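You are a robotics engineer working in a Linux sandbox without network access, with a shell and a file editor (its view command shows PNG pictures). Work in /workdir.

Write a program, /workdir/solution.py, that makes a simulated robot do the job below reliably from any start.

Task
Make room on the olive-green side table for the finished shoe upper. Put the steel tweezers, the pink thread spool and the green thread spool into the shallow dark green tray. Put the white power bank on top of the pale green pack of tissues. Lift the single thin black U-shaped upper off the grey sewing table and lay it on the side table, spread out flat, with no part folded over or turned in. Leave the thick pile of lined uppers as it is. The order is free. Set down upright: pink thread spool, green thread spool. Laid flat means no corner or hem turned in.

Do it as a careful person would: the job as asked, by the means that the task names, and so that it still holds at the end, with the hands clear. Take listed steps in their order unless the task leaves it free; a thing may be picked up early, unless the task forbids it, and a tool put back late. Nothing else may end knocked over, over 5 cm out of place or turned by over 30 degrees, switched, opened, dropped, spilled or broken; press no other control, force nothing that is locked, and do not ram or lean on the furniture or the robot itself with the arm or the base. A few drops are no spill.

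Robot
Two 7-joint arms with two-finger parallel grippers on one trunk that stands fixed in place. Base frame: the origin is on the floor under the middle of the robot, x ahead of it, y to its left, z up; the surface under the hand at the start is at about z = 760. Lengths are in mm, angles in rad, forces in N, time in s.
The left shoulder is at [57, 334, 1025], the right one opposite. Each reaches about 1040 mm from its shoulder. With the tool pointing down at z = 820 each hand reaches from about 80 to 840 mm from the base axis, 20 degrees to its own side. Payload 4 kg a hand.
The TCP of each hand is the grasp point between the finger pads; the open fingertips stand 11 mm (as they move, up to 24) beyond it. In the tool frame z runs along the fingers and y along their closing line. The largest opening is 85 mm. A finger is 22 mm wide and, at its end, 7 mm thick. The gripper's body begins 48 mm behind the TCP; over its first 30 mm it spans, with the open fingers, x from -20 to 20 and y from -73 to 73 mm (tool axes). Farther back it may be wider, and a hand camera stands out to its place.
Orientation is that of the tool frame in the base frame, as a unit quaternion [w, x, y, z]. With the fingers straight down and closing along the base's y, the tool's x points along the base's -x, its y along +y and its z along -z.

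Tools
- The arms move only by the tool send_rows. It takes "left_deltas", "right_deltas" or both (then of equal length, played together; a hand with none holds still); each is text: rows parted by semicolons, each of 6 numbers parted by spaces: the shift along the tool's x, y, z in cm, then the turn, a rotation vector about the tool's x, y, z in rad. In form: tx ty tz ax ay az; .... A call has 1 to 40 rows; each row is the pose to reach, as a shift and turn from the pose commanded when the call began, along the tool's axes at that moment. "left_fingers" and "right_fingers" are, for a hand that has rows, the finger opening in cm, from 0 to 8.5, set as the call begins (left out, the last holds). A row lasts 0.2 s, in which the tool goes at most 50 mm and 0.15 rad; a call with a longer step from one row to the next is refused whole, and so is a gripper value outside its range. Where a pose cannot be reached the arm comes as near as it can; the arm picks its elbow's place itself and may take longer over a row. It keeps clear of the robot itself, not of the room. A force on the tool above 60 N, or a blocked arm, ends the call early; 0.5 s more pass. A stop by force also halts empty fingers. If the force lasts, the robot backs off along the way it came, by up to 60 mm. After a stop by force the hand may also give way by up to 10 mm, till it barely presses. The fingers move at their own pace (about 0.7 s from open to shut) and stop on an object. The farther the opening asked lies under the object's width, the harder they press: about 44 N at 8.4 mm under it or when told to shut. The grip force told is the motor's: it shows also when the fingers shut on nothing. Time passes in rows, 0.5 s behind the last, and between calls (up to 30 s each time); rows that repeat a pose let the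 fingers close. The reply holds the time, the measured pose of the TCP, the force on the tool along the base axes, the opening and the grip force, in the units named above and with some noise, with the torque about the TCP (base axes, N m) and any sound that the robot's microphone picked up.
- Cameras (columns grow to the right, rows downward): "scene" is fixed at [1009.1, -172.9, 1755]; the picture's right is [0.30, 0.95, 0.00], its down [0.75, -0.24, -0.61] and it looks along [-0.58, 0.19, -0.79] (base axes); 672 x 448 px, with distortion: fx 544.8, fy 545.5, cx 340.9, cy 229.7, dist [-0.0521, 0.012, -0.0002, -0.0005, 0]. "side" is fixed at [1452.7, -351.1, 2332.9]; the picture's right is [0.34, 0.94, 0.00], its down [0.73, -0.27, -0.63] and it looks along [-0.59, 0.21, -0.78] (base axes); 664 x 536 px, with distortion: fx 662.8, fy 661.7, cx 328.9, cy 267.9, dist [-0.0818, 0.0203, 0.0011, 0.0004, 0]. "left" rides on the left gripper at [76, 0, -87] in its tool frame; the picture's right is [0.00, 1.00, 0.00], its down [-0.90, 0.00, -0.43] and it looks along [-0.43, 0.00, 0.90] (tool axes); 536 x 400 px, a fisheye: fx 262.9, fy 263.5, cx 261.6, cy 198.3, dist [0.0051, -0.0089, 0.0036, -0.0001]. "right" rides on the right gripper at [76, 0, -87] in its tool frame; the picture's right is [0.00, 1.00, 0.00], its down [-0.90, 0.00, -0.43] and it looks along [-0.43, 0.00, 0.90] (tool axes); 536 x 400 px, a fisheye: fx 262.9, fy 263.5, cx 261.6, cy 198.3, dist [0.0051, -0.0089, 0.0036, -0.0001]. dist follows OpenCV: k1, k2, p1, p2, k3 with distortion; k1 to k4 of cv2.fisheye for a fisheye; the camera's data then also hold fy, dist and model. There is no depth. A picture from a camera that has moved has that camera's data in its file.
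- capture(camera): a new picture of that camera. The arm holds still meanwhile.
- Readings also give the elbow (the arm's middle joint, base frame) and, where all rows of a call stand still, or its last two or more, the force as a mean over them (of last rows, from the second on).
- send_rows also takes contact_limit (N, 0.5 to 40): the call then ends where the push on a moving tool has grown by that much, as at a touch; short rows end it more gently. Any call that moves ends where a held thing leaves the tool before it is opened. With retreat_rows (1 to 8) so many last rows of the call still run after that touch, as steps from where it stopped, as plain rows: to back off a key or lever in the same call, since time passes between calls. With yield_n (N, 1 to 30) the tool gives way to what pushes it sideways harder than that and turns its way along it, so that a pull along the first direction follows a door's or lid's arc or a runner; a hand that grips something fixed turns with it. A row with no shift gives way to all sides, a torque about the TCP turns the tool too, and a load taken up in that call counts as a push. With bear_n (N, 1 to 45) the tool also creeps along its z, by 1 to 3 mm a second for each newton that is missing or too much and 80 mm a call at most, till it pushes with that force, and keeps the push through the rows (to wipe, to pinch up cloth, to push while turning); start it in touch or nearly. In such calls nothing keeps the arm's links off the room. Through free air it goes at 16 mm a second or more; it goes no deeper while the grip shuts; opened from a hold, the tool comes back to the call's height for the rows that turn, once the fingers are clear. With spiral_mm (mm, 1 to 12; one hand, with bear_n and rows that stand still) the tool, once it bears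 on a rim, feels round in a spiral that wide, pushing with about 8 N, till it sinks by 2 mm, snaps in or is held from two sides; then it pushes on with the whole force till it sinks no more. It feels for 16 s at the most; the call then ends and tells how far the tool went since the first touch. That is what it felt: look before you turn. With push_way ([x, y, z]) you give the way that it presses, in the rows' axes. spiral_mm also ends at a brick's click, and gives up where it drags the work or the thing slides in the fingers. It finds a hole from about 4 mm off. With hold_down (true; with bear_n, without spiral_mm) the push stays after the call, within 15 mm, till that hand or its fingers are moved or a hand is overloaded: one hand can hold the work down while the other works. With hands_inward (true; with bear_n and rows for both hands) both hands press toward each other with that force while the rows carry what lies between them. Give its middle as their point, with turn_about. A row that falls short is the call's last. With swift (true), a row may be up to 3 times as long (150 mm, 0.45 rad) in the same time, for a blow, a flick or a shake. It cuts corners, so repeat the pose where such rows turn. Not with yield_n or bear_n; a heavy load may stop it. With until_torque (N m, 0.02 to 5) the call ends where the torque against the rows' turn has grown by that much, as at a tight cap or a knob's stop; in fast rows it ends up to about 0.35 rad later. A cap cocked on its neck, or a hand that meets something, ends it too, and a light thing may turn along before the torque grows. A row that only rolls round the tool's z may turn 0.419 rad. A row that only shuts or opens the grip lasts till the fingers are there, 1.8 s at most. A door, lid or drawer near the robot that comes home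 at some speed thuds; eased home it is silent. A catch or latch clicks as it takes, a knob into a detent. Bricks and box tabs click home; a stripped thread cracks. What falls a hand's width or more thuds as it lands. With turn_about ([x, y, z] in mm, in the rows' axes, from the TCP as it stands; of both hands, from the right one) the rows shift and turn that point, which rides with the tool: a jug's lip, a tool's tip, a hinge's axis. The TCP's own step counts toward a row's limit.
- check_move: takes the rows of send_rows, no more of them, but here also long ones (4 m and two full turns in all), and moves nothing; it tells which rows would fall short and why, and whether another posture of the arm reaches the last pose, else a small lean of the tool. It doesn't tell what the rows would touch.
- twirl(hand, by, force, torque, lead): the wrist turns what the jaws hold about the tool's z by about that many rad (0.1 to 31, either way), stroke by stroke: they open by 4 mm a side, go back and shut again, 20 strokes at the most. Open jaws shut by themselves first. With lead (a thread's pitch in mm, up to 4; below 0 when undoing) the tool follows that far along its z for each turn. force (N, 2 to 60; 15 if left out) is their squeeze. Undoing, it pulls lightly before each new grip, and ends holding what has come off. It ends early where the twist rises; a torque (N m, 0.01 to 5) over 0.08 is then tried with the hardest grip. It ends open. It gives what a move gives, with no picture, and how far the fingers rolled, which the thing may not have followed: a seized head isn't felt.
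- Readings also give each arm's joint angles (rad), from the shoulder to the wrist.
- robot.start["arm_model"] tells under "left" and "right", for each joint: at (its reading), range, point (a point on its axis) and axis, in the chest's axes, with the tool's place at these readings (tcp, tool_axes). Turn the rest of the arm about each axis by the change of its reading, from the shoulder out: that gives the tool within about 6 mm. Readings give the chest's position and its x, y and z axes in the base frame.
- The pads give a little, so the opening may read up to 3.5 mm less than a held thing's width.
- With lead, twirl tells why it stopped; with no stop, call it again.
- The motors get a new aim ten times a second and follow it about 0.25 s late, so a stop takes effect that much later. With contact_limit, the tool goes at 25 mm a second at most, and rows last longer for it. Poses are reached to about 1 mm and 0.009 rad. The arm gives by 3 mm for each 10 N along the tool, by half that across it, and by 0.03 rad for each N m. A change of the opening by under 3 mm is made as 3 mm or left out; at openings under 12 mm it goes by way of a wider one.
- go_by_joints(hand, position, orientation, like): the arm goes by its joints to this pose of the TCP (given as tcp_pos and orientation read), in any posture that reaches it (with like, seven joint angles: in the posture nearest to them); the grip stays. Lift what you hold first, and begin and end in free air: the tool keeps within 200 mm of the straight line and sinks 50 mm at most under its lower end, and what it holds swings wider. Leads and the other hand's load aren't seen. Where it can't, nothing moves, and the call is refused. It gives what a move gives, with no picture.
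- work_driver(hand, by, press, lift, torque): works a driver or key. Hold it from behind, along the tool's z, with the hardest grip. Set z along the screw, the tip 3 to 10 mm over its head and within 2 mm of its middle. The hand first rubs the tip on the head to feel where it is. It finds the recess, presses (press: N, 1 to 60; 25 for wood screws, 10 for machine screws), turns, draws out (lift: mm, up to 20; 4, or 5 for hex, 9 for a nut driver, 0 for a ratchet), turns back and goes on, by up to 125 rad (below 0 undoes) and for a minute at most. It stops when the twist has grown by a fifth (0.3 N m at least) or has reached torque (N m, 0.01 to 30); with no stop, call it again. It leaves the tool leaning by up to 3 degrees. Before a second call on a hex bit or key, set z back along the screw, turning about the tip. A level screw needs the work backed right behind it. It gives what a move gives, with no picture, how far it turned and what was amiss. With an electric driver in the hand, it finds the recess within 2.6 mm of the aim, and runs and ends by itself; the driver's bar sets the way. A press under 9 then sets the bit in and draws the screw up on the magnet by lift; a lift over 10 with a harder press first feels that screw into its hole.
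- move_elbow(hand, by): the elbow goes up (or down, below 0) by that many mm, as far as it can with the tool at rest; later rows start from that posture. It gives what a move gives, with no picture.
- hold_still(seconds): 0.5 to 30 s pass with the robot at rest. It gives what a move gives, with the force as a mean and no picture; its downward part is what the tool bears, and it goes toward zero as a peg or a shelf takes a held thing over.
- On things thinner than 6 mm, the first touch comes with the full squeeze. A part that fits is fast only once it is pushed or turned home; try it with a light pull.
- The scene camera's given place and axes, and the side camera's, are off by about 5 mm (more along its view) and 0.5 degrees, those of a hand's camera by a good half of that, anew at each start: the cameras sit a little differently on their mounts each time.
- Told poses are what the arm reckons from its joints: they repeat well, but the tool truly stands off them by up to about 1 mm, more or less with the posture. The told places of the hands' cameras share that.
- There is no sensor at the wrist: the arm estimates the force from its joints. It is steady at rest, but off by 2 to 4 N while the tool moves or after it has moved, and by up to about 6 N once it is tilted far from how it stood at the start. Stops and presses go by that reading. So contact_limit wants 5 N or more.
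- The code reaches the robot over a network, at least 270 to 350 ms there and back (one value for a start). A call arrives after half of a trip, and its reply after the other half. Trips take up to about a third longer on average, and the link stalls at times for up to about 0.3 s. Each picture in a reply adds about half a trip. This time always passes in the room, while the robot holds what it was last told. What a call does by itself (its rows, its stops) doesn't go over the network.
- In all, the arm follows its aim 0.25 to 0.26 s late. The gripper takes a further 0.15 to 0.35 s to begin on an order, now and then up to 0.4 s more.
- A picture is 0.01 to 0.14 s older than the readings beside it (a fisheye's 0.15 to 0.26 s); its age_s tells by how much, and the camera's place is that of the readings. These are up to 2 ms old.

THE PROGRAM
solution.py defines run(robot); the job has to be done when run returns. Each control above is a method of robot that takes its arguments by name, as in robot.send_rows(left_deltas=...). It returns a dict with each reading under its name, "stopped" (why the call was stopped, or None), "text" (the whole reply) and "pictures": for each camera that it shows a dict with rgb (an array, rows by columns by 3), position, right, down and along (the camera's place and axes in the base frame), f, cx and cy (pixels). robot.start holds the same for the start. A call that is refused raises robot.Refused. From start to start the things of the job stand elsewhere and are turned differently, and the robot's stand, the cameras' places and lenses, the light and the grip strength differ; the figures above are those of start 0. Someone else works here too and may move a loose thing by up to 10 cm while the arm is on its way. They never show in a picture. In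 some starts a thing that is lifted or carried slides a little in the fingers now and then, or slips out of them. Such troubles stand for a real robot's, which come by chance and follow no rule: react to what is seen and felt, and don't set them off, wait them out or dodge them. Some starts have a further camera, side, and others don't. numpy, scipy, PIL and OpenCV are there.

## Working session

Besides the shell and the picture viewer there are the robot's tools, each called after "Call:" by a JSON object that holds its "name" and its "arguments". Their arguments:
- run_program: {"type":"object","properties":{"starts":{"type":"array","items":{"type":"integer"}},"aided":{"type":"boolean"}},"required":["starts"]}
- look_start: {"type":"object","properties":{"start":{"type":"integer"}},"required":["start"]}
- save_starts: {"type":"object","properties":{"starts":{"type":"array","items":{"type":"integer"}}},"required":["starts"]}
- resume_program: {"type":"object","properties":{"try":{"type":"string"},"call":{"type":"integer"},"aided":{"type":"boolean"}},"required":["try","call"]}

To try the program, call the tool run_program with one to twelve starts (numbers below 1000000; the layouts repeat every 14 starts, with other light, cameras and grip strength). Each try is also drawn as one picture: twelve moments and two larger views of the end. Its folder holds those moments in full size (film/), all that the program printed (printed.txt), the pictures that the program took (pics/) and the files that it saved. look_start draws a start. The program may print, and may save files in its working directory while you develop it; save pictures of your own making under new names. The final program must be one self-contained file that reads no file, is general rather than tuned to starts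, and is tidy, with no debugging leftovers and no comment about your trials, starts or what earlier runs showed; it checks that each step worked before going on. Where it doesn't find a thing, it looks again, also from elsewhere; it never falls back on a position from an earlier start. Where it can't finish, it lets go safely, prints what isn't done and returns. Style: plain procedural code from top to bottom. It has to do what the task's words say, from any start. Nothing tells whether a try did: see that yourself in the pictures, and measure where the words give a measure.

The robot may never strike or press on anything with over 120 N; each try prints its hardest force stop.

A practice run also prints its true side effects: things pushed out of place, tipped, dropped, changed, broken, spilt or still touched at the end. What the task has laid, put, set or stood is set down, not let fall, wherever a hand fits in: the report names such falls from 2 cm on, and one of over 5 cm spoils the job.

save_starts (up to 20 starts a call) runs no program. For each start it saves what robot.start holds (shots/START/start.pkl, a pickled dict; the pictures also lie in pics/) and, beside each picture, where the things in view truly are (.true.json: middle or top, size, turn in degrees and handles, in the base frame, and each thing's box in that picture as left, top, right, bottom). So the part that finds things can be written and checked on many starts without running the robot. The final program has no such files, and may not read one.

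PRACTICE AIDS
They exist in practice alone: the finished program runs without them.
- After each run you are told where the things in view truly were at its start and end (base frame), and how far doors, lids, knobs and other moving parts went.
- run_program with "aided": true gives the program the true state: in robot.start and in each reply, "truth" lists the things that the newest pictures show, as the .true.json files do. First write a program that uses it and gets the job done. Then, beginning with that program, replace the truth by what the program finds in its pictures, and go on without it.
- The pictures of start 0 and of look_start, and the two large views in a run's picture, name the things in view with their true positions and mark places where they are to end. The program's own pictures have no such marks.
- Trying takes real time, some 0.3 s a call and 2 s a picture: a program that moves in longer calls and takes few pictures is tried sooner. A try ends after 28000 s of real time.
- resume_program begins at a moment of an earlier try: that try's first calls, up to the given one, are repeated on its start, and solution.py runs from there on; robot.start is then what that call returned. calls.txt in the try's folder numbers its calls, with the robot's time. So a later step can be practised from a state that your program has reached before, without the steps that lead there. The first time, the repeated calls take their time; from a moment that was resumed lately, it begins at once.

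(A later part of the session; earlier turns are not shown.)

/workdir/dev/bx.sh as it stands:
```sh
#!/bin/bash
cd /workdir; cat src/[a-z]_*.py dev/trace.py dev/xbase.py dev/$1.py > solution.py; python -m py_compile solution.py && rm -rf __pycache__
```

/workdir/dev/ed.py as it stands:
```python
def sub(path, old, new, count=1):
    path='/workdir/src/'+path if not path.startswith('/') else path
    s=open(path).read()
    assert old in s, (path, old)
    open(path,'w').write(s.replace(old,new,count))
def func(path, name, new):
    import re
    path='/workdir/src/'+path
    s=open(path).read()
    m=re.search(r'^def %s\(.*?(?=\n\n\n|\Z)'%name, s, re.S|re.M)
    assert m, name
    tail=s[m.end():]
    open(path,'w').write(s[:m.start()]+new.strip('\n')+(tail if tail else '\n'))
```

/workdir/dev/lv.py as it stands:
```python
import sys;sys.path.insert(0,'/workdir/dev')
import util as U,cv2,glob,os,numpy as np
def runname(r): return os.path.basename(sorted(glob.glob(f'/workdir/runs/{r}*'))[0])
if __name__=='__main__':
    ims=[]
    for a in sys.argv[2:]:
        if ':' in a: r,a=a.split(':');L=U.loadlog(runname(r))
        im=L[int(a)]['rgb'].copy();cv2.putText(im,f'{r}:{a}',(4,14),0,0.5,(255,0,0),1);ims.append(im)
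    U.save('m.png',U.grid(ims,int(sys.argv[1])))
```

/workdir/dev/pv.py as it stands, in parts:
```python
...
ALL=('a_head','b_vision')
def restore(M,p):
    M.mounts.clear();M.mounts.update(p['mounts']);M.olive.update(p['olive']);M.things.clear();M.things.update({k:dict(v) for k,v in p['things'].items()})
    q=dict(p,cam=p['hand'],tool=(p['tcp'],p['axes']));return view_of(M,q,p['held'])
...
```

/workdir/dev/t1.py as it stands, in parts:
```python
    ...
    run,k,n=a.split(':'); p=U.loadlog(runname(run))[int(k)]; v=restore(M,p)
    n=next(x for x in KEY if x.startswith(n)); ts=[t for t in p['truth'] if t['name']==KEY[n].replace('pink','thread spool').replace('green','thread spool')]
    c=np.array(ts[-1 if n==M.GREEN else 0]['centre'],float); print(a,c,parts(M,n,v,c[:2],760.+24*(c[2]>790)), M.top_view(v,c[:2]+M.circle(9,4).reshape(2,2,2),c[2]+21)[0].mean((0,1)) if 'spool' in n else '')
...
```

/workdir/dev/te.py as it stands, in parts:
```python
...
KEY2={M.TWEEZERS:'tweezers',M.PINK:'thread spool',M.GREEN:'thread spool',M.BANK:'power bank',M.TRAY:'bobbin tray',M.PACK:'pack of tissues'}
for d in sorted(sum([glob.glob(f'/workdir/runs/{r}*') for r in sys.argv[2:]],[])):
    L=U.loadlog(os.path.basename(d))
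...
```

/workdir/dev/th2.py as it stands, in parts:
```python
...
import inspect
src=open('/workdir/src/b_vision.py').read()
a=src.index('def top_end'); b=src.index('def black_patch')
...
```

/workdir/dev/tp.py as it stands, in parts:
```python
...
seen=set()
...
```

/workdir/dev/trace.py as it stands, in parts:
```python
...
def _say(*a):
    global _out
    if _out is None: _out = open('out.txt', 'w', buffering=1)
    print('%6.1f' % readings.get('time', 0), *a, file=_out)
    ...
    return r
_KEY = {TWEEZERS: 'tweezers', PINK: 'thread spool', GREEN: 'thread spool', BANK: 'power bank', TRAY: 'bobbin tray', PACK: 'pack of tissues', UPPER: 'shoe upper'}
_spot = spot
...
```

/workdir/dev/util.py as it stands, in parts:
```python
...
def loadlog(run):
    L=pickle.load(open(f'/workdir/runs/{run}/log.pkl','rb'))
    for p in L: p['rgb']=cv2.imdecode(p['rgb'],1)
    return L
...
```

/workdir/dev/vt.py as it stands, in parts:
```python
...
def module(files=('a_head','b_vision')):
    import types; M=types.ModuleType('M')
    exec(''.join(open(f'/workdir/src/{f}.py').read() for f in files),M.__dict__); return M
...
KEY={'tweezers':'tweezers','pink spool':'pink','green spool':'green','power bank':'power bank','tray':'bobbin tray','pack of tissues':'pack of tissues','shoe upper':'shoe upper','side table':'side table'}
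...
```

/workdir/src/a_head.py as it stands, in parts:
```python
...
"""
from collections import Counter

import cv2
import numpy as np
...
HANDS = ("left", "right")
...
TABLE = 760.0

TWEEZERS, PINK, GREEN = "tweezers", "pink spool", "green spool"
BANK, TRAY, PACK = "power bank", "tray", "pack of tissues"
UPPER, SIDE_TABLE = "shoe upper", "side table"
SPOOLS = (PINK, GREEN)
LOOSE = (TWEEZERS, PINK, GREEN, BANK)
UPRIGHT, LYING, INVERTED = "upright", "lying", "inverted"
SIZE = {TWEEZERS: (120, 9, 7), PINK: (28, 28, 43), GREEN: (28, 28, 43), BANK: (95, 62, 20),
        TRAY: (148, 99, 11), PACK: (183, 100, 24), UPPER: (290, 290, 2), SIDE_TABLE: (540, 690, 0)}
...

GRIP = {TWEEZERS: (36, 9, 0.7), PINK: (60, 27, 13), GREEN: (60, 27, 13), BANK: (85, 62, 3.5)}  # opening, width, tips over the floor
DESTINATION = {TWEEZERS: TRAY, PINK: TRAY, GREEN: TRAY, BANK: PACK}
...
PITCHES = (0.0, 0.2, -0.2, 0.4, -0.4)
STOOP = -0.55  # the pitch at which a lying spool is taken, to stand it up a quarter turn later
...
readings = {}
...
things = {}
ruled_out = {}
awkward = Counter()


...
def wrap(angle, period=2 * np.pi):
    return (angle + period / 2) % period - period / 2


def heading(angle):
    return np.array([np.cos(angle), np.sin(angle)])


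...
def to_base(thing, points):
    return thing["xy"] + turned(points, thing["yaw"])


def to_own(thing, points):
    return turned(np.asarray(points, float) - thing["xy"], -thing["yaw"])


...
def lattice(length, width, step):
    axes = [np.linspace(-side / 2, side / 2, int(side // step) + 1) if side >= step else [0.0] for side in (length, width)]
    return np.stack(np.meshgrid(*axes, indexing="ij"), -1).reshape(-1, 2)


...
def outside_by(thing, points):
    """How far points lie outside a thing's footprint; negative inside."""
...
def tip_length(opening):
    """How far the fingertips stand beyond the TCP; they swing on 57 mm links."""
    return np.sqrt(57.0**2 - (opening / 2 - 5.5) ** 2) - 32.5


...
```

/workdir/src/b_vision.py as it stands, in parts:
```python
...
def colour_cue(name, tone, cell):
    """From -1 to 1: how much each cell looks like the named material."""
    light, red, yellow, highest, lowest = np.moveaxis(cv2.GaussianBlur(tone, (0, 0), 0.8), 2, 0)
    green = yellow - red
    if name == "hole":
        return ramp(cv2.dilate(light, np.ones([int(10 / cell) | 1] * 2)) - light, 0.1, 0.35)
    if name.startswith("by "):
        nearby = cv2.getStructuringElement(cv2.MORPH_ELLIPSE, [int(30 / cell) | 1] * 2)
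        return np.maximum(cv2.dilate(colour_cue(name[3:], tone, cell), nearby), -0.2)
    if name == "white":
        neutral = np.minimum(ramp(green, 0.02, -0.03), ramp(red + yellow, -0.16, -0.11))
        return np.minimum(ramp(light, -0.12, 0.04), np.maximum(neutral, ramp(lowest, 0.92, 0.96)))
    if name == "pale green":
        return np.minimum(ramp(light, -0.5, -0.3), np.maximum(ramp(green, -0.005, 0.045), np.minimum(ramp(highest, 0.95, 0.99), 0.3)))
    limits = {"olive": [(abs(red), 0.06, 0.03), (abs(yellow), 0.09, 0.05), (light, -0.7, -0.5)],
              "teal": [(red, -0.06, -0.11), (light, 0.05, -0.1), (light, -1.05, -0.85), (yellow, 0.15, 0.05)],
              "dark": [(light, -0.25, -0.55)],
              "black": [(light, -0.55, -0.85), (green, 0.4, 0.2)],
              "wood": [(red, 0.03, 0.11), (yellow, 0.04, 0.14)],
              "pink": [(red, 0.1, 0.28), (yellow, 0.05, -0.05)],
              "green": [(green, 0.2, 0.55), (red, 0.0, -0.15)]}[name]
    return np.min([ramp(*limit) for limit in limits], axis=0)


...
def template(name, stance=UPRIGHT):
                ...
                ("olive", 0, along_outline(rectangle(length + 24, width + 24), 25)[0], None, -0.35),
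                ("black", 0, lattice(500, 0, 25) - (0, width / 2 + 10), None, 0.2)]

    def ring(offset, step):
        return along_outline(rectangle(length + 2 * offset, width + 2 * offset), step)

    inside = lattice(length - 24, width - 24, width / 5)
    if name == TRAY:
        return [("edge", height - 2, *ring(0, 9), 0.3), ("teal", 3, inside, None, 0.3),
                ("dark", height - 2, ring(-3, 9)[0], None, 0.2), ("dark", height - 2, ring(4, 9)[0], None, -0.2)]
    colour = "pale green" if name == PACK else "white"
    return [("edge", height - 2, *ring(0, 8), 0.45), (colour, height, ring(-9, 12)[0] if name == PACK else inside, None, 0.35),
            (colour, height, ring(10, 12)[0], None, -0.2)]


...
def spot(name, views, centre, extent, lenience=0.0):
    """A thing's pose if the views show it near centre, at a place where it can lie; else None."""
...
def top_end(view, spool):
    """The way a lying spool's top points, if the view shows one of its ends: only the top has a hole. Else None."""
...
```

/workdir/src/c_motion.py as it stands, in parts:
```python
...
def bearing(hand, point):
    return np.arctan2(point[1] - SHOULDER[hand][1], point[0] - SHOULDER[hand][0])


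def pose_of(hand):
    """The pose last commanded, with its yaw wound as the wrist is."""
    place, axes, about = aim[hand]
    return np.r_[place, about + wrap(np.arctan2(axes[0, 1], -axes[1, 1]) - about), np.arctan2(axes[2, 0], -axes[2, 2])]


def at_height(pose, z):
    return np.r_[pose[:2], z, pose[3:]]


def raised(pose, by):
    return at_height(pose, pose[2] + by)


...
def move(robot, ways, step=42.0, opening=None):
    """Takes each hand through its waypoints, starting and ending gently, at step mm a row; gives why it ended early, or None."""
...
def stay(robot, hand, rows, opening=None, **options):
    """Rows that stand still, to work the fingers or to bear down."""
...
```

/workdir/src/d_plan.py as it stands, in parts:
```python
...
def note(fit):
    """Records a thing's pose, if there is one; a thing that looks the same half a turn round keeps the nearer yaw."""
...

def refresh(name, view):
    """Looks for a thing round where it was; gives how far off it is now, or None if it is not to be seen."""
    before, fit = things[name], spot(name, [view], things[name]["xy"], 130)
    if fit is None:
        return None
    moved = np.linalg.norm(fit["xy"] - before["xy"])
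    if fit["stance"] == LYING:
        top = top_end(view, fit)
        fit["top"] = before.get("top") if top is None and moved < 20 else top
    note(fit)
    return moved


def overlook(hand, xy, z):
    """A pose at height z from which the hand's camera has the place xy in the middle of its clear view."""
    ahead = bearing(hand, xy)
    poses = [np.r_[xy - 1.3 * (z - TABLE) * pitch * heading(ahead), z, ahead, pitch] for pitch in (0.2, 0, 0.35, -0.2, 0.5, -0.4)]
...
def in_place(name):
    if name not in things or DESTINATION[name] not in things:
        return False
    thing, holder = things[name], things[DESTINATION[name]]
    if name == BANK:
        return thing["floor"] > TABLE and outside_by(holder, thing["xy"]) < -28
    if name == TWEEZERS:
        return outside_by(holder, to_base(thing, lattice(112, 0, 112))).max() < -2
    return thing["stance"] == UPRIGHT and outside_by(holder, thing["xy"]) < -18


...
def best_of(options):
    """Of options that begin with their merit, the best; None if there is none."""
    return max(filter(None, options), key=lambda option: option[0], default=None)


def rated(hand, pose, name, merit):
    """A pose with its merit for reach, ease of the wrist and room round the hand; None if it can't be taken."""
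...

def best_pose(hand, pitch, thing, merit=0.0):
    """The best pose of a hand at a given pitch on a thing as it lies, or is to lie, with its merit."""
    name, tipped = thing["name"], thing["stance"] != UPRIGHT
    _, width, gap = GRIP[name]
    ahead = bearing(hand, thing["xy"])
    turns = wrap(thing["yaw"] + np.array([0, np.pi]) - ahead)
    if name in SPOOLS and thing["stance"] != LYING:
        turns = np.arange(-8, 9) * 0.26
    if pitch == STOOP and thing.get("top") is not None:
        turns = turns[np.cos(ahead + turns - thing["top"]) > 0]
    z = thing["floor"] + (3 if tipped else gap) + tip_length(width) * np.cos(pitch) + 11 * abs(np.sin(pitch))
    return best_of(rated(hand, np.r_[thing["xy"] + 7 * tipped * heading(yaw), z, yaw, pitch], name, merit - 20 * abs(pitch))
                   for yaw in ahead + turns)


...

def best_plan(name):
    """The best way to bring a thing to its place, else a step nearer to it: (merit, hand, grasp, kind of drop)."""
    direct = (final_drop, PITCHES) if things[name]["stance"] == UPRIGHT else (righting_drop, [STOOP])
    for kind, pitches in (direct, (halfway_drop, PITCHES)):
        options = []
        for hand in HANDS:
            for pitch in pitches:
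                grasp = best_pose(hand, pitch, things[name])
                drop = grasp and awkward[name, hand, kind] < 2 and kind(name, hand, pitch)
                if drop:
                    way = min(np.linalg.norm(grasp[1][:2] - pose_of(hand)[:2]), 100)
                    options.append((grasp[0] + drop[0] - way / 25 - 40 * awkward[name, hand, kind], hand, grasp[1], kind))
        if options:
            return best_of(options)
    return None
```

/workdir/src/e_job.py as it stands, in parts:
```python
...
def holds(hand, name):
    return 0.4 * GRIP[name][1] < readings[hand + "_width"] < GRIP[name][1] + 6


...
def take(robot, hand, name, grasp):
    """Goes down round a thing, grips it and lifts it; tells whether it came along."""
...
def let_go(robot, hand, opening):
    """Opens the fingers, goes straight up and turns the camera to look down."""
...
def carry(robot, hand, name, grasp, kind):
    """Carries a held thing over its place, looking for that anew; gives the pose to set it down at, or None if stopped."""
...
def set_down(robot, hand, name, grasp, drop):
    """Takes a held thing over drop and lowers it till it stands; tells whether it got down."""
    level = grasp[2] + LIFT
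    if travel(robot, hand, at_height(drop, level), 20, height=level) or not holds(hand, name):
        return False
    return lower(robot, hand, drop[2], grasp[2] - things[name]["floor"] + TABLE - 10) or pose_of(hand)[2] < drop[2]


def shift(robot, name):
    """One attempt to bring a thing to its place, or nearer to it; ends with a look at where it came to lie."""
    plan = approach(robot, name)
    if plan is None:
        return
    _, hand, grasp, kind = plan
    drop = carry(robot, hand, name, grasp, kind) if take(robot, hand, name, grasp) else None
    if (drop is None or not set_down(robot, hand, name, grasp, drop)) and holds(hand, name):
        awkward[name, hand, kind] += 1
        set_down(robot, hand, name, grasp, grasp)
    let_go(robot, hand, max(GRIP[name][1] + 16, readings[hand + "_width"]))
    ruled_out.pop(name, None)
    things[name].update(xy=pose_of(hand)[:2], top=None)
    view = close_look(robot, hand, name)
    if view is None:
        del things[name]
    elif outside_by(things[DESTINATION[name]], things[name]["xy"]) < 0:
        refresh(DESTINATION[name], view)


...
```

View /workdir/dev/m.png

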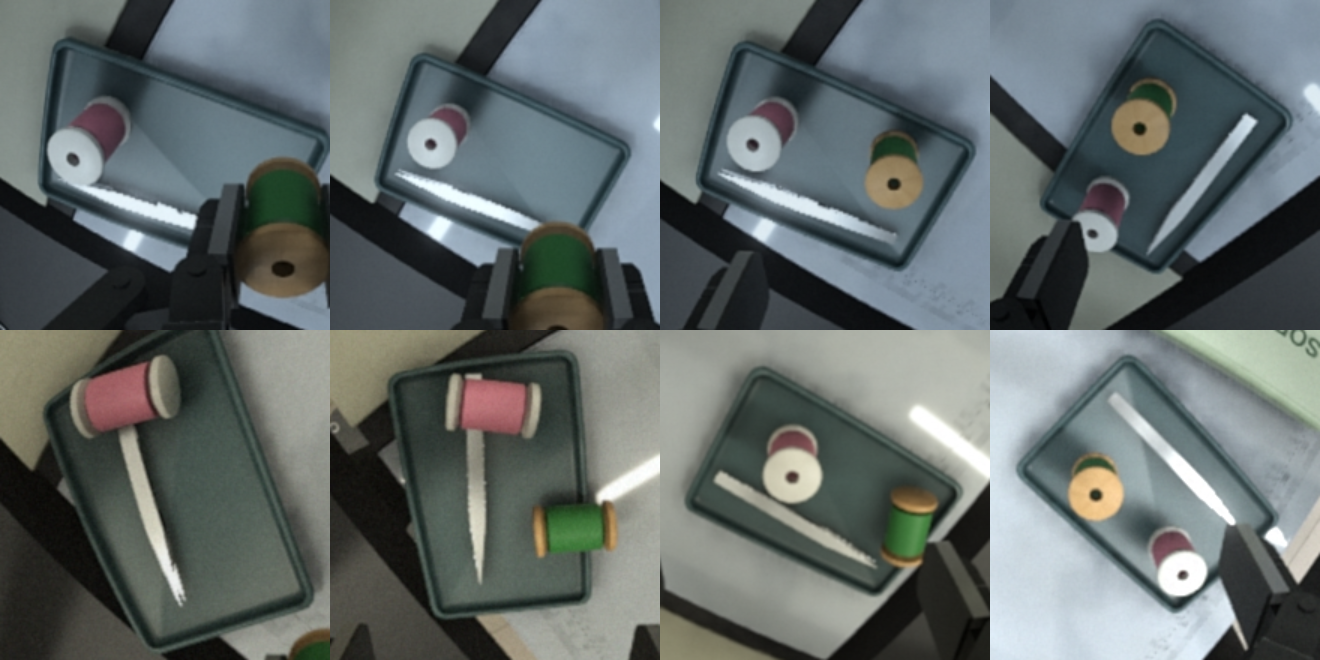

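```bash
cd /workdir/dev; cat > tn.py <<'E'
# tn.py name runs... : lowest true scores and highest false scores, close views and survey
from pv import *
import glob,os
M=module(ALL); n=next(x for x in KEY if x.startswith(sys.argv[1])); k={'pink spool':'thread spool','green spool':'thread spool','tray':'bobbin tray'}.get(n,n)
P,N,SP,SN=[],[],[],[]; f0=M.find
def neg(c,fn):
    M.find=lambda a,b,cc,d,e,al:f0(a,b,cc,d,e,lambda p:al(p)&(np.linalg.norm(p-c[:2],axis=-1)>45))
    f=fn(); M.find=f0; return f
for d in sorted(sum([glob.glob(f'/workdir/runs/{r}*') for r in sys.argv[2:]],[])):
    L=U.loadlog(os.path.basename(d)); tag=os.path.basename(d).replace('_start','_')
    def truth(p):
        ts=[t for t in p['truth'] or [] if t['name']==k]
        if n in M.SPOOLS: ts=ts[M.SPOOLS.index(n):][:1] if len(ts)==2 else []
        return np.array(ts[0]['centre']) if ts else None
    first=next(p for p in L if p['olive'] and p['things']); V=[restore(M,dict(p,olive=first['olive'],mounts=first['mounts'],things={M.SIDE_TABLE:first['things'][M.SIDE_TABLE]})) for p in L[:4]]
    c=next(filter(lambda c:c is not None,map(truth,L[:4])),None); ctr=M.to_base(M.things[M.SIDE_TABLE],(0,-260))
    if c is not None:
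        f=M.spot(n,V,c[:2],40,9); f and SP.append((round(f['score'],2),tag))
        f=neg(c,lambda:M.spot(n,V,ctr,(280,610),9)); f and SN.append((round(f['score'],2),tag,*f['xy'].astype(int)))
    for i,p in enumerate(L):
        c=truth(p)
        if p['tcp'][2]>950 or not p['olive'] or c is None or np.linalg.norm(c[:2]-p['tcp'][:2])>170: continue
        v=restore(M,p)
        if np.linalg.norm(c[:2]-p['tcp'][:2])<70:
            f=M.spot(n,[v],c[:2],30,9); f and P.append((round(f['score'],2),tag,i))
        f=neg(c,lambda:M.spot(n,[v],p['tcp'][:2],130,9)); f and N.append((round(f['score'],2),tag,i,*f['xy'].astype(int),round(f['seen'],2)))
fm=lambda r:' '.join('/'.join(map(str,x)) for x in r)
print('close true',len(P),fm(sorted(P)[:5]));print('close false',len(N),fm(sorted(N)[::-1][:4]));print('survey true',fm(sorted(SP)[:4]));print('survey false',fm(sorted(SN)[::-1][:4]))
E
time python tn.py tray 017 018
python - <<'E'
from ed import *
sub('b_vision.py','''        return [("edge", height - 2, *ring(0, 9), 0.3), ("teal", 3, inside, None, 0.3),
                ("dark", height - 2, ring(-3, 9)[0], None, 0.2), ("dark", height - 2, ring(4, 9)[0], None, -0.2)]''','''        return [("edge", height - 2, *ring(0, 9), 0.38), ("teal", 3, inside, None, 0.22),
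                ("dark", height - 2, ring(-3, 9)[0], None, 0.22), ("dark", height - 2, ring(4, 9)[0], None, -0.18)]''')
sub('b_vision.py','(red, -0.06, -0.11), (light, 0.05, -0.1)','(red, -0.06, -0.11), (light, 0.15, 0.0)')
E
python tn.py tray 017 018
```

```text
close true 96 0.47/018_6/32 0.51/018_3/30 0.51/018_6/31 0.54/018_3/31 0.54/018_3/36
close false 107 0.77/018_0/19/309/-232/0.53 0.69/017_66/9/329/-41/0.61 0.68/017_1/15/358/-210/0.64 0.66/017_1/9/284/-129/0.54
survey true 0.76/017_66 0.8/018_6 0.88/017_69 0.89/017_4
survey false 0.41/017_65/341/-405 0.36/018_0/310/-328 0.35/017_1/293/-136 0.34/018_6/271/-105
close true 96 0.58/018_3/30 0.59/018_6/32 0.61/018_3/36 0.61/018_3/37 0.63/018_3/31
close false 109 0.76/018_0/19/309/-232/0.55 0.68/017_66/9/329/-41/0.6 0.67/017_65/10/334/-312/0.44 0.67/017_1/15/359/-209/0.63
survey true 0.76/017_66 0.8/018_6 0.88/017_4 0.88/017_69
survey false 0.39/017_65/341/-406 0.35/018_3/259/-103 0.34/018_6/273/-106 0.34/017_1/293/-137
real	1m17.993s
user	1m17.501s
sys	0m0.749s
```

```bash
cd /workdir/dev; rm -rf src_bak2; cp -r ../src src_bak2; python - <<'E'
from ed import *
sub('a_head.py','GRIP = {TWEEZERS: (36, 9, 0.7)','GRIP = {TWEEZERS: (30, 9, 0.7)')
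sub('a_head.py','ruled_out = {}\n','ruled_out = {}\nset_by_hand = set()\n')
func('d_plan.py','refresh','''
def refresh(name, view):
    """Looks for a thing round where it was; gives how far off it is now, or None if it is not to be seen."""
    before, fit = things[name], spot(name, [view], things[name]["xy"], 130)
    if fit is None:
        return None
    moved = np.linalg.norm(fit["xy"] - before["xy"])
    if fit["stance"] == LYING:
        top = top_end(view, fit)
        fit["top"] = before.get("top") if top is None and moved < 20 else top
    load = [things[other] for other in LOOSE if DESTINATION[other] == name and in_place(other)]
    note(fit)
    for thing in load if moved > 12 else []:
        thing.update(xy=to_base(fit, to_own(before, thing["xy"])), yaw=thing["yaw"] + fit["yaw"] - before["yaw"])
    return moved
''')
sub('d_plan.py','''    if name not in things or DESTINATION[name] not in things:
        return False''','''    if name not in things or name not in set_by_hand or DESTINATION[name] not in things:
        return False''')
func('d_plan.py','best_pose','''
def usual_grip(thing):
    """How a thing is held: the shift along it, the turn from its length, and the fingertips' height over its floor."""
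    return 0, 0, GRIP[thing["name"]][2] if thing["stance"] == UPRIGHT else 3


def makeshift_grips(thing):
    """Grips that lift a thing away from the tray's rim: the tweezers off their middle, the others higher up."""
    if thing["name"] == TWEEZERS:
        return [(shift, 0, GRIP[TWEEZERS][2]) for shift in (-40, -20, 20, 40)]
    return [(0, np.pi / 2 * (thing["stance"] == LYING), SIZE[TRAY][2] + 2)]


def catches_rim(thing, grip):
    """Whether fingers that close with this grip would sweep across the tray's rim."""
    shift, _, gap = grip
    span = GRIP[thing["name"]][0] + 14
    sweep = to_base(thing, lattice(span if thing["stance"] == INVERTED else 30, span, 6) + (shift, 0))
    depth = outside_by(things[TRAY], sweep) if TRAY in things else np.inf
    return thing["floor"] + gap < TABLE + SIZE[TRAY][2] and np.min(depth) < 3 and np.max(depth) > -3


def best_pose(hand, pitch, thing, merit=0.0, grip=None):
    """The best pose of a hand at a given pitch on a thing as it lies, or is to lie, with its merit."""
    name = thing["name"]
    shift, turn, gap = grip or usual_grip(thing)
    ahead = bearing(hand, thing["xy"])
    turns = wrap(thing["yaw"] + turn + np.array([0, np.pi]) - ahead)
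    if name in SPOOLS and thing["stance"] != LYING:
        turns = np.arange(-8, 9) * 0.26
    if pitch == STOOP and thing.get("top") is not None:
        turns = turns[np.cos(ahead + turns - thing["top"]) > 0]
    z = thing["floor"] + gap + tip_length(GRIP[name][1]) * np.cos(pitch) + 11 * abs(np.sin(pitch))
    xy = to_base(thing, (shift, 0))
    return best_of(rated(hand, np.r_[xy + 7 * (pitch == STOOP) * heading(yaw), z, yaw, pitch], name, merit - 20 * abs(pitch) - abs(shift) / 4)
                   for yaw in ahead + turns)
''')
func('d_plan.py','best_plan','''
def best_plan(name):
    """The best way to bring a thing to its place, else a step nearer to it: (merit, hand, grasp, kind of drop)."""
    thing = things[name]
    direct = (final_drop, PITCHES) if thing["stance"] == UPRIGHT else (righting_drop, [STOOP])
    for kind, pitches, grips in (direct + ([usual_grip(thing)],), (halfway_drop, PITCHES, [usual_grip(thing)]),
                                 (halfway_drop, PITCHES, makeshift_grips(thing))):
        options = []
        for hand, pitch, grip in product(HANDS, pitches, grips):
            grasp = not catches_rim(thing, grip) and best_pose(hand, pitch, thing, grip=grip)
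            drop = grasp and awkward[name, hand, kind] < 2 and kind(name, hand, pitch)
            if drop:
                way = min(np.linalg.norm(grasp[1][:2] - pose_of(hand)[:2]), 100)
                options.append((grasp[0] + drop[0] - way / 25 - 40 * awkward[name, hand, kind], hand, grasp[1], kind))
        if options:
            return best_of(options)
    return None
''')
sub('a_head.py','from collections import Counter\n','from collections import Counter\nfrom itertools import product\n')
sub('e_job.py','''    return 0.4 * GRIP[name][1] < readings[hand + "_width"] < GRIP[name][1] + 6''','''    return 0.4 * GRIP[name][1] < readings[hand + "_width"] < max(SIZE[name][1:]) + 6''')
sub('e_job.py','''    drop = carry(robot, hand, name, grasp, kind) if take(robot, hand, name, grasp) else None
    if (drop is None or not set_down(robot, hand, name, grasp, drop)) and holds(hand, name):
        awkward[name, hand, kind] += 1
        set_down(robot, hand, name, grasp, grasp)
    let_go(robot, hand, max(GRIP[name][1] + 16, readings[hand + "_width"]))
''','''    set_by_hand.discard(name)
    drop = carry(robot, hand, name, grasp, kind) if take(robot, hand, name, grasp) else None
    if drop is not None and set_down(robot, hand, name, grasp, drop) and holds(hand, name):
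        set_by_hand.add(name)
    elif holds(hand, name):
        awkward[name, hand, kind] += 1
        set_down(robot, hand, name, grasp, grasp)
    let_go(robot, hand, max(GRIP[name][1] + 16, readings[hand + "_width"] + 16 * holds(hand, name)))
''')
E
grep -n "7 \* tipped" -r src_bak2 | cut -c1-100; cat tp.py | head -40
```

```text
src_bak2/d_plan.py:132:    return best_of(rated(hand, np.r_[thing["xy"] + 7 * tipped * heading(yaw),
from vt import *
M=module(('a_head','b_vision','c_motion','d_plan','e_job'))
seen=set()
for s in range(60):
    st=U.load(s);T=U.truth_of(s);M.things.clear()
    try:
        for n in KEY:
            xy,yaw=true_pose(T,n);M.things[n]=dict(name=n,xy=np.array(xy,float)+((14,5) if n=='side table' else 0),yaw=yaw,stance='upright',floor=760.)
    except KeyError as e: print(s,'no',e);continue
    k=tuple(M.things['tray']['xy'])+tuple(M.things['tweezers']['xy'])
    if k in seen: continue
    seen.add(k)
    M.pose_of=lambda h:np.array(M.PARK[h],float)
    t=time.time();o=[]
    for n in M.LOOSE:
        p=M.best_plan(n)
        o.append('%s %s'%(n[:4],'NONE' if p is None else '%3.0f %s %+.1f %s'%(p[0],p[1][0],p[2][4],p[3].__name__[:4])))

    print(s,' | '.join(o),'t=%.1f'%(time.time()-t))
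```

```bash
cd /workdir/dev; python tp.py | cut -c1-150; cat > x8.py <<'E'

# own faults, to try the recoveries: pink laid on its side and then stood on its head, green laid in the tray, tweezers on the rim, bank let fall, upper let go
_done = set()
_carry, _set_down, _lay_down, _top_end, _rise = carry, set_down, lay_down, top_end, rise_from_table
def tip_over(robot, hand, z):
    p = pose_of(hand); q = np.r_[p[:2], z, p[3], p[4] + 0.85]
    move(robot, {hand: [at_height(q, p[2]), q]}); stay(robot, hand, 3, 50); move(robot, {hand: [at_height(q, p[2] + 20), raised(p, 20)]})
def top_end(view, spool):
    r = _top_end(view, spool)
    return r + np.pi if r is not None and spool['name'] == PINK and 'head' not in _done else r
def carry(robot, hand, name, grasp, kind):
    if name == PINK and name not in _done:
        _done.add(name); _say('FAULT pink'); tip_over(robot, hand, 815); return None
    if name == PINK and kind is righting_drop: _done.add('head')
    return _carry(robot, hand, name, grasp, kind)
def set_down(robot, hand, name, grasp, drop):
    if name not in _done and outside_by(things[DESTINATION[name]], drop[:2]) < 0:
        _done.add(name); _say('FAULT', name)
        if name == GREEN: tip_over(robot, hand, 812)
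        if name == BANK: stay(robot, hand, 3, 80)
        if name == TWEEZERS:
            move(robot, {hand: [pose_of(hand) + np.r_[0.6 * (drop[:2] - things[TRAY]['xy']), 0, 0.5, 0]]}); stay(robot, hand, 3, 30)
        return False
    return _set_down(robot, hand, name, grasp, drop)
def rise_from_table(robot):
    _rise(robot)
    if UPPER not in _done:
        _done.add(UPPER); _say('FAULT upper'); move(robot, {'left': [raised(pose_of('left'), 110) + (0, 50, 0, 0, 0)]}, 25); stay(robot, 'left', 3, 30); stay(robot, 'left', 3, 0)
E
./bx.sh x8
```

```text
0 twee  37 l +0.2 fina | pink  49 r -0.2 fina | gree  51 r +0.0 fina | powe  54 r +0.0 fina t=0.5
1 twee  55 l +0.0 fina | pink  42 l -0.2 fina | gree  56 l +0.0 fina | powe  47 r +0.0 fina t=0.4
2 twee  47 l +0.2 fina | pink  50 l +0.2 fina | gree  56 l +0.0 fina | powe  54 l +0.0 half t=0.5
3 twee  57 r +0.0 fina | pink  58 l +0.0 fina | gree  58 l +0.0 fina | powe  42 l +0.0 fina t=0.3
4 twee  30 l -0.4 fina | pink  53 r +0.0 fina | gree  52 l +0.0 fina | powe  50 r +0.0 fina t=0.4
5 twee  56 r +0.0 fina | pink  45 l +0.2 fina | gree  49 l +0.2 fina | powe  31 l +0.0 half t=0.3
6 twee  55 r +0.0 fina | pink  58 l +0.0 fina | gree  50 l +0.0 fina | powe  45 r +0.0 fina t=0.4
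7 twee  55 l +0.0 fina | pink  57 l +0.0 fina | gree  58 l +0.0 fina | powe  55 r +0.0 fina t=0.4
8 twee  54 l +0.0 fina | pink  57 l +0.0 fina | gree  58 l +0.0 fina | powe  41 r +0.0 fina t=0.3
9 twee  50 r +0.0 fina | pink  37 r +0.4 fina | gree  54 r +0.0 fina | powe  41 r +0.0 fina t=0.2
10 twee  49 l +0.0 fina | pink  58 l +0.0 fina | gree  58 l +0.0 fina | powe  45 l +0.2 fina t=0.2
11 twee  55 r +0.0 fina | pink  57 l +0.0 fina | gree  57 l +0.0 fina | powe  56 r +0.0 fina t=0.3
12 twee  54 r +0.0 fina | pink  46 l +0.2 fina | gree  49 l +0.0 fina | powe  48 r +0.0 fina t=0.2
13 twee  54 r +0.0 fina | pink  57 l +0.0 fina | gree  57 l +0.0 fina | powe  54 r +0.0 fina t=0.3
```

Call:
{"name": "run_program", "arguments": {"starts": [2,7,8,11], "aided": true}}

```text
start 2: the program ran to its end; ended at 704 s after 300 calls; force stops 0; side effects: none; picture: runs/019_start2/film.png
truly, at the start (base frame, mm): tweezers middle [614.0, 154.0, 764.0], turned -157.0 degrees; bobbin tray middle [431.0, -253.0, 765.0], turned -80.0 degrees; thread spool middle [615.0, 654.0, 781.0], turned 147.0 degrees; thread spool middle [500.0, 216.0, 781.0], turned 54.0 degrees; power bank middle [502.0, 474.0, 770.0], turned 0.0 degrees; pack of tissues middle [571.0, -356.0, 772.0], turned 3.0 degrees; shoe upper middle [674.0, -67.0, 762.0], its own corners [[563.0, -3.0, 762.0], [559.0, -158.0, 762.0], [827.0, -166.0, 762.0], [731.0, 107.0, 762.0]], 100% lying open; side table top [570.0, 450.0, 760.0], turned -90.0 degrees
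truly, at the end (base frame, mm): tweezers middle [407.0, -252.0, 768.0], turned 99.0 degrees; bobbin tray middle [429.0, -252.0, 765.0], turned -80.0 degrees; thread spool middle [442.0, -212.0, 785.0], turned 119.0 degrees; thread spool middle [454.0, -284.0, 785.0], turned 21.0 degrees; power bank middle [574.0, -356.0, 794.0], turned 92.0 degrees; pack of tissues middle [571.0, -356.0, 772.0], turned 3.0 degrees; shoe upper middle [575.0, 457.0, 762.0], its own corners [[476.0, 377.0, 762.0], [613.0, 316.0, 762.0], [727.0, 559.0, 762.0], [433.0, 573.0, 762.0]], 100% lying open; side table top [570.0, 450.0, 760.0], turned -90.0 degrees; pre-tension nut middle [463.0, -575.0, 980.0], turned to 135.0 degrees (shut 0.0, open 270.0); foot pressure screw middle [548.0, -537.0, 1019.0], turned to 135.0 degrees (shut 0.0, open 270.0); tension nut middle [470.0, -574.0, 877.0], turned to 135.0 degrees (shut 0.0, open 270.0); winder spindle middle [550.0, -725.0, 996.0], turned to 0.0 degrees (shut 0.0, open 360.0); winder latch middle [533.0, -762.0, 1003.0], turned to 0.0 degrees (shut 0.0, open 48.0); foot lifter middle [589.0, -520.0, 862.0], turned to -0.0 degrees (shut 0.0, open 80.0); stitch length dial middle [459.0, -762.0, 892.0], turned to 90.0 degrees (shut 0.0, open 180.0); seam key middle [556.0, -825.0, 1025.0], slid to -0.0 (shut 0.0, open 3.0)
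truly, parts that move: foot pressure screw turns from 0 (shut) to 270 (open) degrees: 135 at the start, 135 to 135 on the way, 135 at the end; take-up lever turns from 0 (shut) to 45 (open) degrees: 0 at the start, 0 to 0 on the way, 0 at the end; pre-tension nut turns from 0 (shut) to 270 (open) degrees: 135 at the start, 135 to 135 on the way, 135 at the end; foot lifter turns from 0 (shut) to 80 (open) degrees: -0 at the start, -0 to -0 on the way, -0 at the end; tension nut turns from 0 (shut) to 270 (open) degrees: 135 at the start, 135 to 135 on the way, 135 at the end; slide plate slides from 0 (shut) to 45 (open) mm: -0 at the start, -0 to -0 on the way, -0 at the end; presser foot slides from 0 (shut) to 13 (open) mm: -0 at the start, -0 to -0 on the way, -0 at the end; winder spindle turns from 0 (shut) to 360 (open) degrees: 0 at the start, 0 to 0 on the way, 0 at the end
All done.

start 7: the program ran to its end; ended at 581 s after 246 calls; force stops 0; side effects: none; picture: runs/019_start7/film.png
truly, at the start (base frame, mm): tweezers middle [508.0, 417.0, 764.0], turned -113.0 degrees; bobbin tray middle [448.0, -55.0, 765.0], turned -2.0 degrees; thread spool middle [668.0, 255.0, 781.0], turned -43.0 degrees; thread spool middle [651.0, 407.0, 781.0], turned 171.0 degrees; power bank middle [412.0, 219.0, 770.0], turned -106.0 degrees; pack of tissues middle [516.0, -291.0, 772.0], turned -47.0 degrees; shoe upper middle [674.0, -67.0, 762.0], its own corners [[563.0, -3.0, 762.0], [559.0, -158.0, 762.0], [827.0, -166.0, 762.0], [731.0, 107.0, 762.0]], 100% lying open; side table top [570.0, 450.0, 760.0], turned -90.0 degrees
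truly, at the end (base frame, mm): tweezers middle [433.0, -78.0, 768.0], turned 171.0 degrees; bobbin tray middle [446.0, -55.0, 765.0], turned -6.0 degrees; thread spool middle [412.0, -34.0, 785.0], turned 100.0 degrees; thread spool middle [464.0, -41.0, 785.0], turned 93.0 degrees; power bank middle [522.0, -300.0, 794.0], turned -41.0 degrees; pack of tissues middle [516.0, -291.0, 772.0], turned -47.0 degrees; shoe upper middle [571.0, 464.0, 762.0], its own corners [[473.0, 382.0, 762.0], [611.0, 326.0, 762.0], [719.0, 570.0, 762.0], [427.0, 577.0, 762.0]], 100% lying open; side table top [570.0, 450.0, 760.0], turned -90.0 degrees; pre-tension nut middle [463.0, -575.0, 980.0], turned to 135.0 degrees (shut 0.0, open 270.0); foot pressure screw middle [548.0, -537.0, 1019.0], turned to 135.0 degrees (shut 0.0, open 270.0); tension nut middle [470.0, -574.0, 877.0], turned to 135.0 degrees (shut 0.0, open 270.0); winder spindle middle [550.0, -725.0, 996.0], turned to 0.0 degrees (shut 0.0, open 360.0); winder latch middle [533.0, -762.0, 1003.0], turned to 0.0 degrees (shut 0.0, open 48.0); foot lifter middle [589.0, -520.0, 862.0], turned to -0.0 degrees (shut 0.0, open 80.0); stitch length dial middle [459.0, -762.0, 892.0], turned to 90.0 degrees (shut 0.0, open 180.0); seam key middle [556.0, -825.0, 1025.0], slid to -0.0 (shut 0.0, open 3.0)
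truly, parts that move: foot pressure screw turns from 0 (shut) to 270 (open) degrees: 135 at the start, 135 to 135 on the way, 135 at the end; take-up lever turns from 0 (shut) to 45 (open) degrees: 0 at the start, 0 to 0 on the way, 0 at the end; pre-tension nut turns from 0 (shut) to 270 (open) degrees: 135 at the start, 135 to 135 on the way, 135 at the end; foot lifter turns from 0 (shut) to 80 (open) degrees: -0 at the start, -0 to -0 on the way, -0 at the end; tension nut turns from 0 (shut) to 270 (open) degrees: 135 at the start, 135 to 135 on the way, 135 at the end; slide plate slides from 0 (shut) to 45 (open) mm: -0 at the start, -0 to -0 on the way, -0 at the end; presser foot slides from 0 (shut) to 13 (open) mm: -0 at the start, -0 to -0 on the way, -0 at the end; needle bar slides from 0 (shut) to 31 (open) mm: 0 at the start, 0 to 0 on the way, 0 at the end
All done.

start 8: the program ran to its end; ended at 1221 s after 527 calls; force stops 0; side effects: thread spool tipped; picture: runs/019_start8/film.png
truly, at the start (base frame, mm): tweezers middle [641.0, 230.0, 764.0], turned -56.0 degrees; bobbin tray middle [421.0, -80.0, 765.0], turned 147.0 degrees; thread spool middle [455.0, 260.0, 781.0], turned -93.0 degrees; thread spool middle [676.0, 369.0, 781.0], turned -140.0 degrees; power bank middle [366.0, 300.0, 770.0], turned 108.0 degrees; pack of tissues middle [484.0, -455.0, 772.0], turned 114.0 degrees; shoe upper middle [674.0, -117.0, 762.0], its own corners [[563.0, -53.0, 762.0], [559.0, -208.0, 762.0], [827.0, -216.0, 762.0], [731.0, 57.0, 762.0]], 100% lying open; side table top [570.0, 400.0, 760.0], turned -90.0 degrees
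truly, at the end (base frame, mm): tweezers middle [415.0, -101.0, 768.0], turned -33.0 degrees; bobbin tray middle [421.0, -80.0, 765.0], turned 148.0 degrees; thread spool middle [383.0, 68.0, 774.0], turned 156.0 degrees; thread spool middle [461.0, -83.0, 785.0], turned 111.0 degrees; power bank middle [488.0, -462.0, 794.0], turned 118.0 degrees; pack of tissues middle [484.0, -455.0, 772.0], turned 114.0 degrees; shoe upper middle [674.0, -117.0, 762.0], its own corners [[563.0, -53.0, 762.0], [559.0, -208.0, 762.0], [827.0, -216.0, 762.0], [731.0, 57.0, 762.0]], 100% lying open; side table top [570.0, 400.0, 760.0], turned -90.0 degrees; pre-tension nut middle [463.0, -625.0, 980.0], turned to 135.0 degrees (shut 0.0, open 270.0); foot pressure screw middle [548.0, -587.0, 1019.0], turned to 135.0 degrees (shut 0.0, open 270.0); winder spindle middle [550.0, -775.0, 996.0], turned to 0.0 degrees (shut 0.0, open 360.0); foot lifter middle [589.0, -570.0, 862.0], turned to -0.0 degrees (shut 0.0, open 80.0); winder latch middle [533.0, -812.0, 1003.0], turned to 0.0 degrees (shut 0.0, open 48.0); presser foot middle [539.0, -588.0, 784.0], slid to -0.0 (shut 0.0, open 13.0); stitch length dial middle [459.0, -812.0, 892.0], turned to 90.0 degrees (shut 0.0, open 180.0); slide plate middle [530.0, -548.0, 760.0], slid to -0.0 (shut 0.0, open 45.0)
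truly, parts that move: foot pressure screw turns from 0 (shut) to 270 (open) degrees: 135 at the start, 135 to 135 on the way, 135 at the end; pre-tension nut turns from 0 (shut) to 270 (open) degrees: 135 at the start, 135 to 135 on the way, 135 at the end; foot lifter turns from 0 (shut) to 80 (open) degrees: -0 at the start, -0 to -0 on the way, -0 at the end; tension nut turns from 0 (shut) to 270 (open) degrees: 135 at the start, 135 to 135 on the way, 135 at the end; take-up lever turns from 0 (shut) to 45 (open) degrees: 0 at the start, 0 to 0 on the way, 0 at the end; winder spindle turns from 0 (shut) to 360 (open) degrees: 0 at the start, 0 to 0 on the way, 0 at the end; winder latch turns from 0 (shut) to 48 (open) degrees: 0 at the start, 0 to 0 on the way, 0 at the end; presser foot slides from 0 (shut) to 13 (open) mm: -0 at the start, -0 to -0 on the way, -0 at the end
Not done: pink spool, shoe upper

start 11: the program ran to its end; ended at 784 s after 330 calls; force stops 0; side effects: tweezers was let fall 4 cm into its place; picture: runs/019_start11/film.png
truly, at the start (base frame, mm): tweezers middle [491.0, 132.0, 764.0], turned -135.0 degrees; bobbin tray middle [408.0, -196.0, 765.0], turned -112.0 degrees; thread spool middle [384.0, 404.0, 781.0], turned 22.0 degrees; thread spool middle [453.0, 310.0, 781.0], turned 61.0 degrees; power bank middle [350.0, 196.0, 770.0], turned -102.0 degrees; pack of tissues middle [398.0, -397.0, 772.0], turned 118.0 degrees; shoe upper middle [674.0, -117.0, 762.0], its own corners [[563.0, -53.0, 762.0], [559.0, -208.0, 762.0], [827.0, -216.0, 762.0], [731.0, 57.0, 762.0]], 100% lying open; side table top [570.0, 400.0, 760.0], turned -90.0 degrees
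truly, at the end (base frame, mm): tweezers middle [369.0, -210.0, 768.0], turned -115.0 degrees; bobbin tray middle [390.0, -219.0, 765.0], turned -113.0 degrees; thread spool middle [423.0, -192.0, 785.0], turned -43.0 degrees; thread spool middle [406.0, -251.0, 785.0], turned -53.0 degrees; power bank middle [402.0, -393.0, 794.0], turned -62.0 degrees; pack of tissues middle [398.0, -397.0, 772.0], turned 119.0 degrees; shoe upper middle [571.0, 403.0, 762.0], its own corners [[477.0, 318.0, 762.0], [617.0, 265.0, 762.0], [718.0, 513.0, 762.0], [422.0, 512.0, 762.0]], 100% lying open; side table top [570.0, 400.0, 760.0], turned -90.0 degrees; pre-tension nut middle [463.0, -625.0, 980.0], turned to 135.0 degrees (shut 0.0, open 270.0); foot pressure screw middle [548.0, -587.0, 1019.0], turned to 135.0 degrees (shut 0.0, open 270.0); winder spindle middle [550.0, -775.0, 996.0], turned to 0.0 degrees (shut 0.0, open 360.0); foot lifter middle [589.0, -570.0, 862.0], turned to -0.0 degrees (shut 0.0, open 80.0); winder latch middle [533.0, -812.0, 1003.0], turned to 0.0 degrees (shut 0.0, open 48.0); presser foot middle [539.0, -588.0, 784.0], slid to -0.0 (shut 0.0, open 13.0); stitch length dial middle [459.0, -812.0, 892.0], turned to 90.0 degrees (shut 0.0, open 180.0); slide plate middle [530.0, -548.0, 760.0], slid to -0.0 (shut 0.0, open 45.0)
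truly, parts that move: foot pressure screw turns from 0 (shut) to 270 (open) degrees: 135 at the start, 135 to 135 on the way, 135 at the end; take-up lever turns from 0 (shut) to 45 (open) degrees: 0 at the start, 0 to 0 on the way, 0 at the end; pre-tension nut turns from 0 (shut) to 270 (open) degrees: 135 at the start, 135 to 135 on the way, 135 at the end; foot lifter turns from 0 (shut) to 80 (open) degrees: -0 at the start, -0 to -0 on the way, -0 at the end; tension nut turns from 0 (shut) to 270 (open) degrees: 135 at the start, 135 to 135 on the way, 135 at the end; slide plate slides from 0 (shut) to 45 (open) mm: -0 at the start, -0 to -0 on the way, -0 at the end; presser foot slides from 0 (shut) to 13 (open) mm: -0 at the start, -0 to -0 on the way, -0 at the end; needle bar slides from 0 (shut) to 31 (open) mm: 0 at the start, 0 to 0 on the way, 0 at the end
All done.
```

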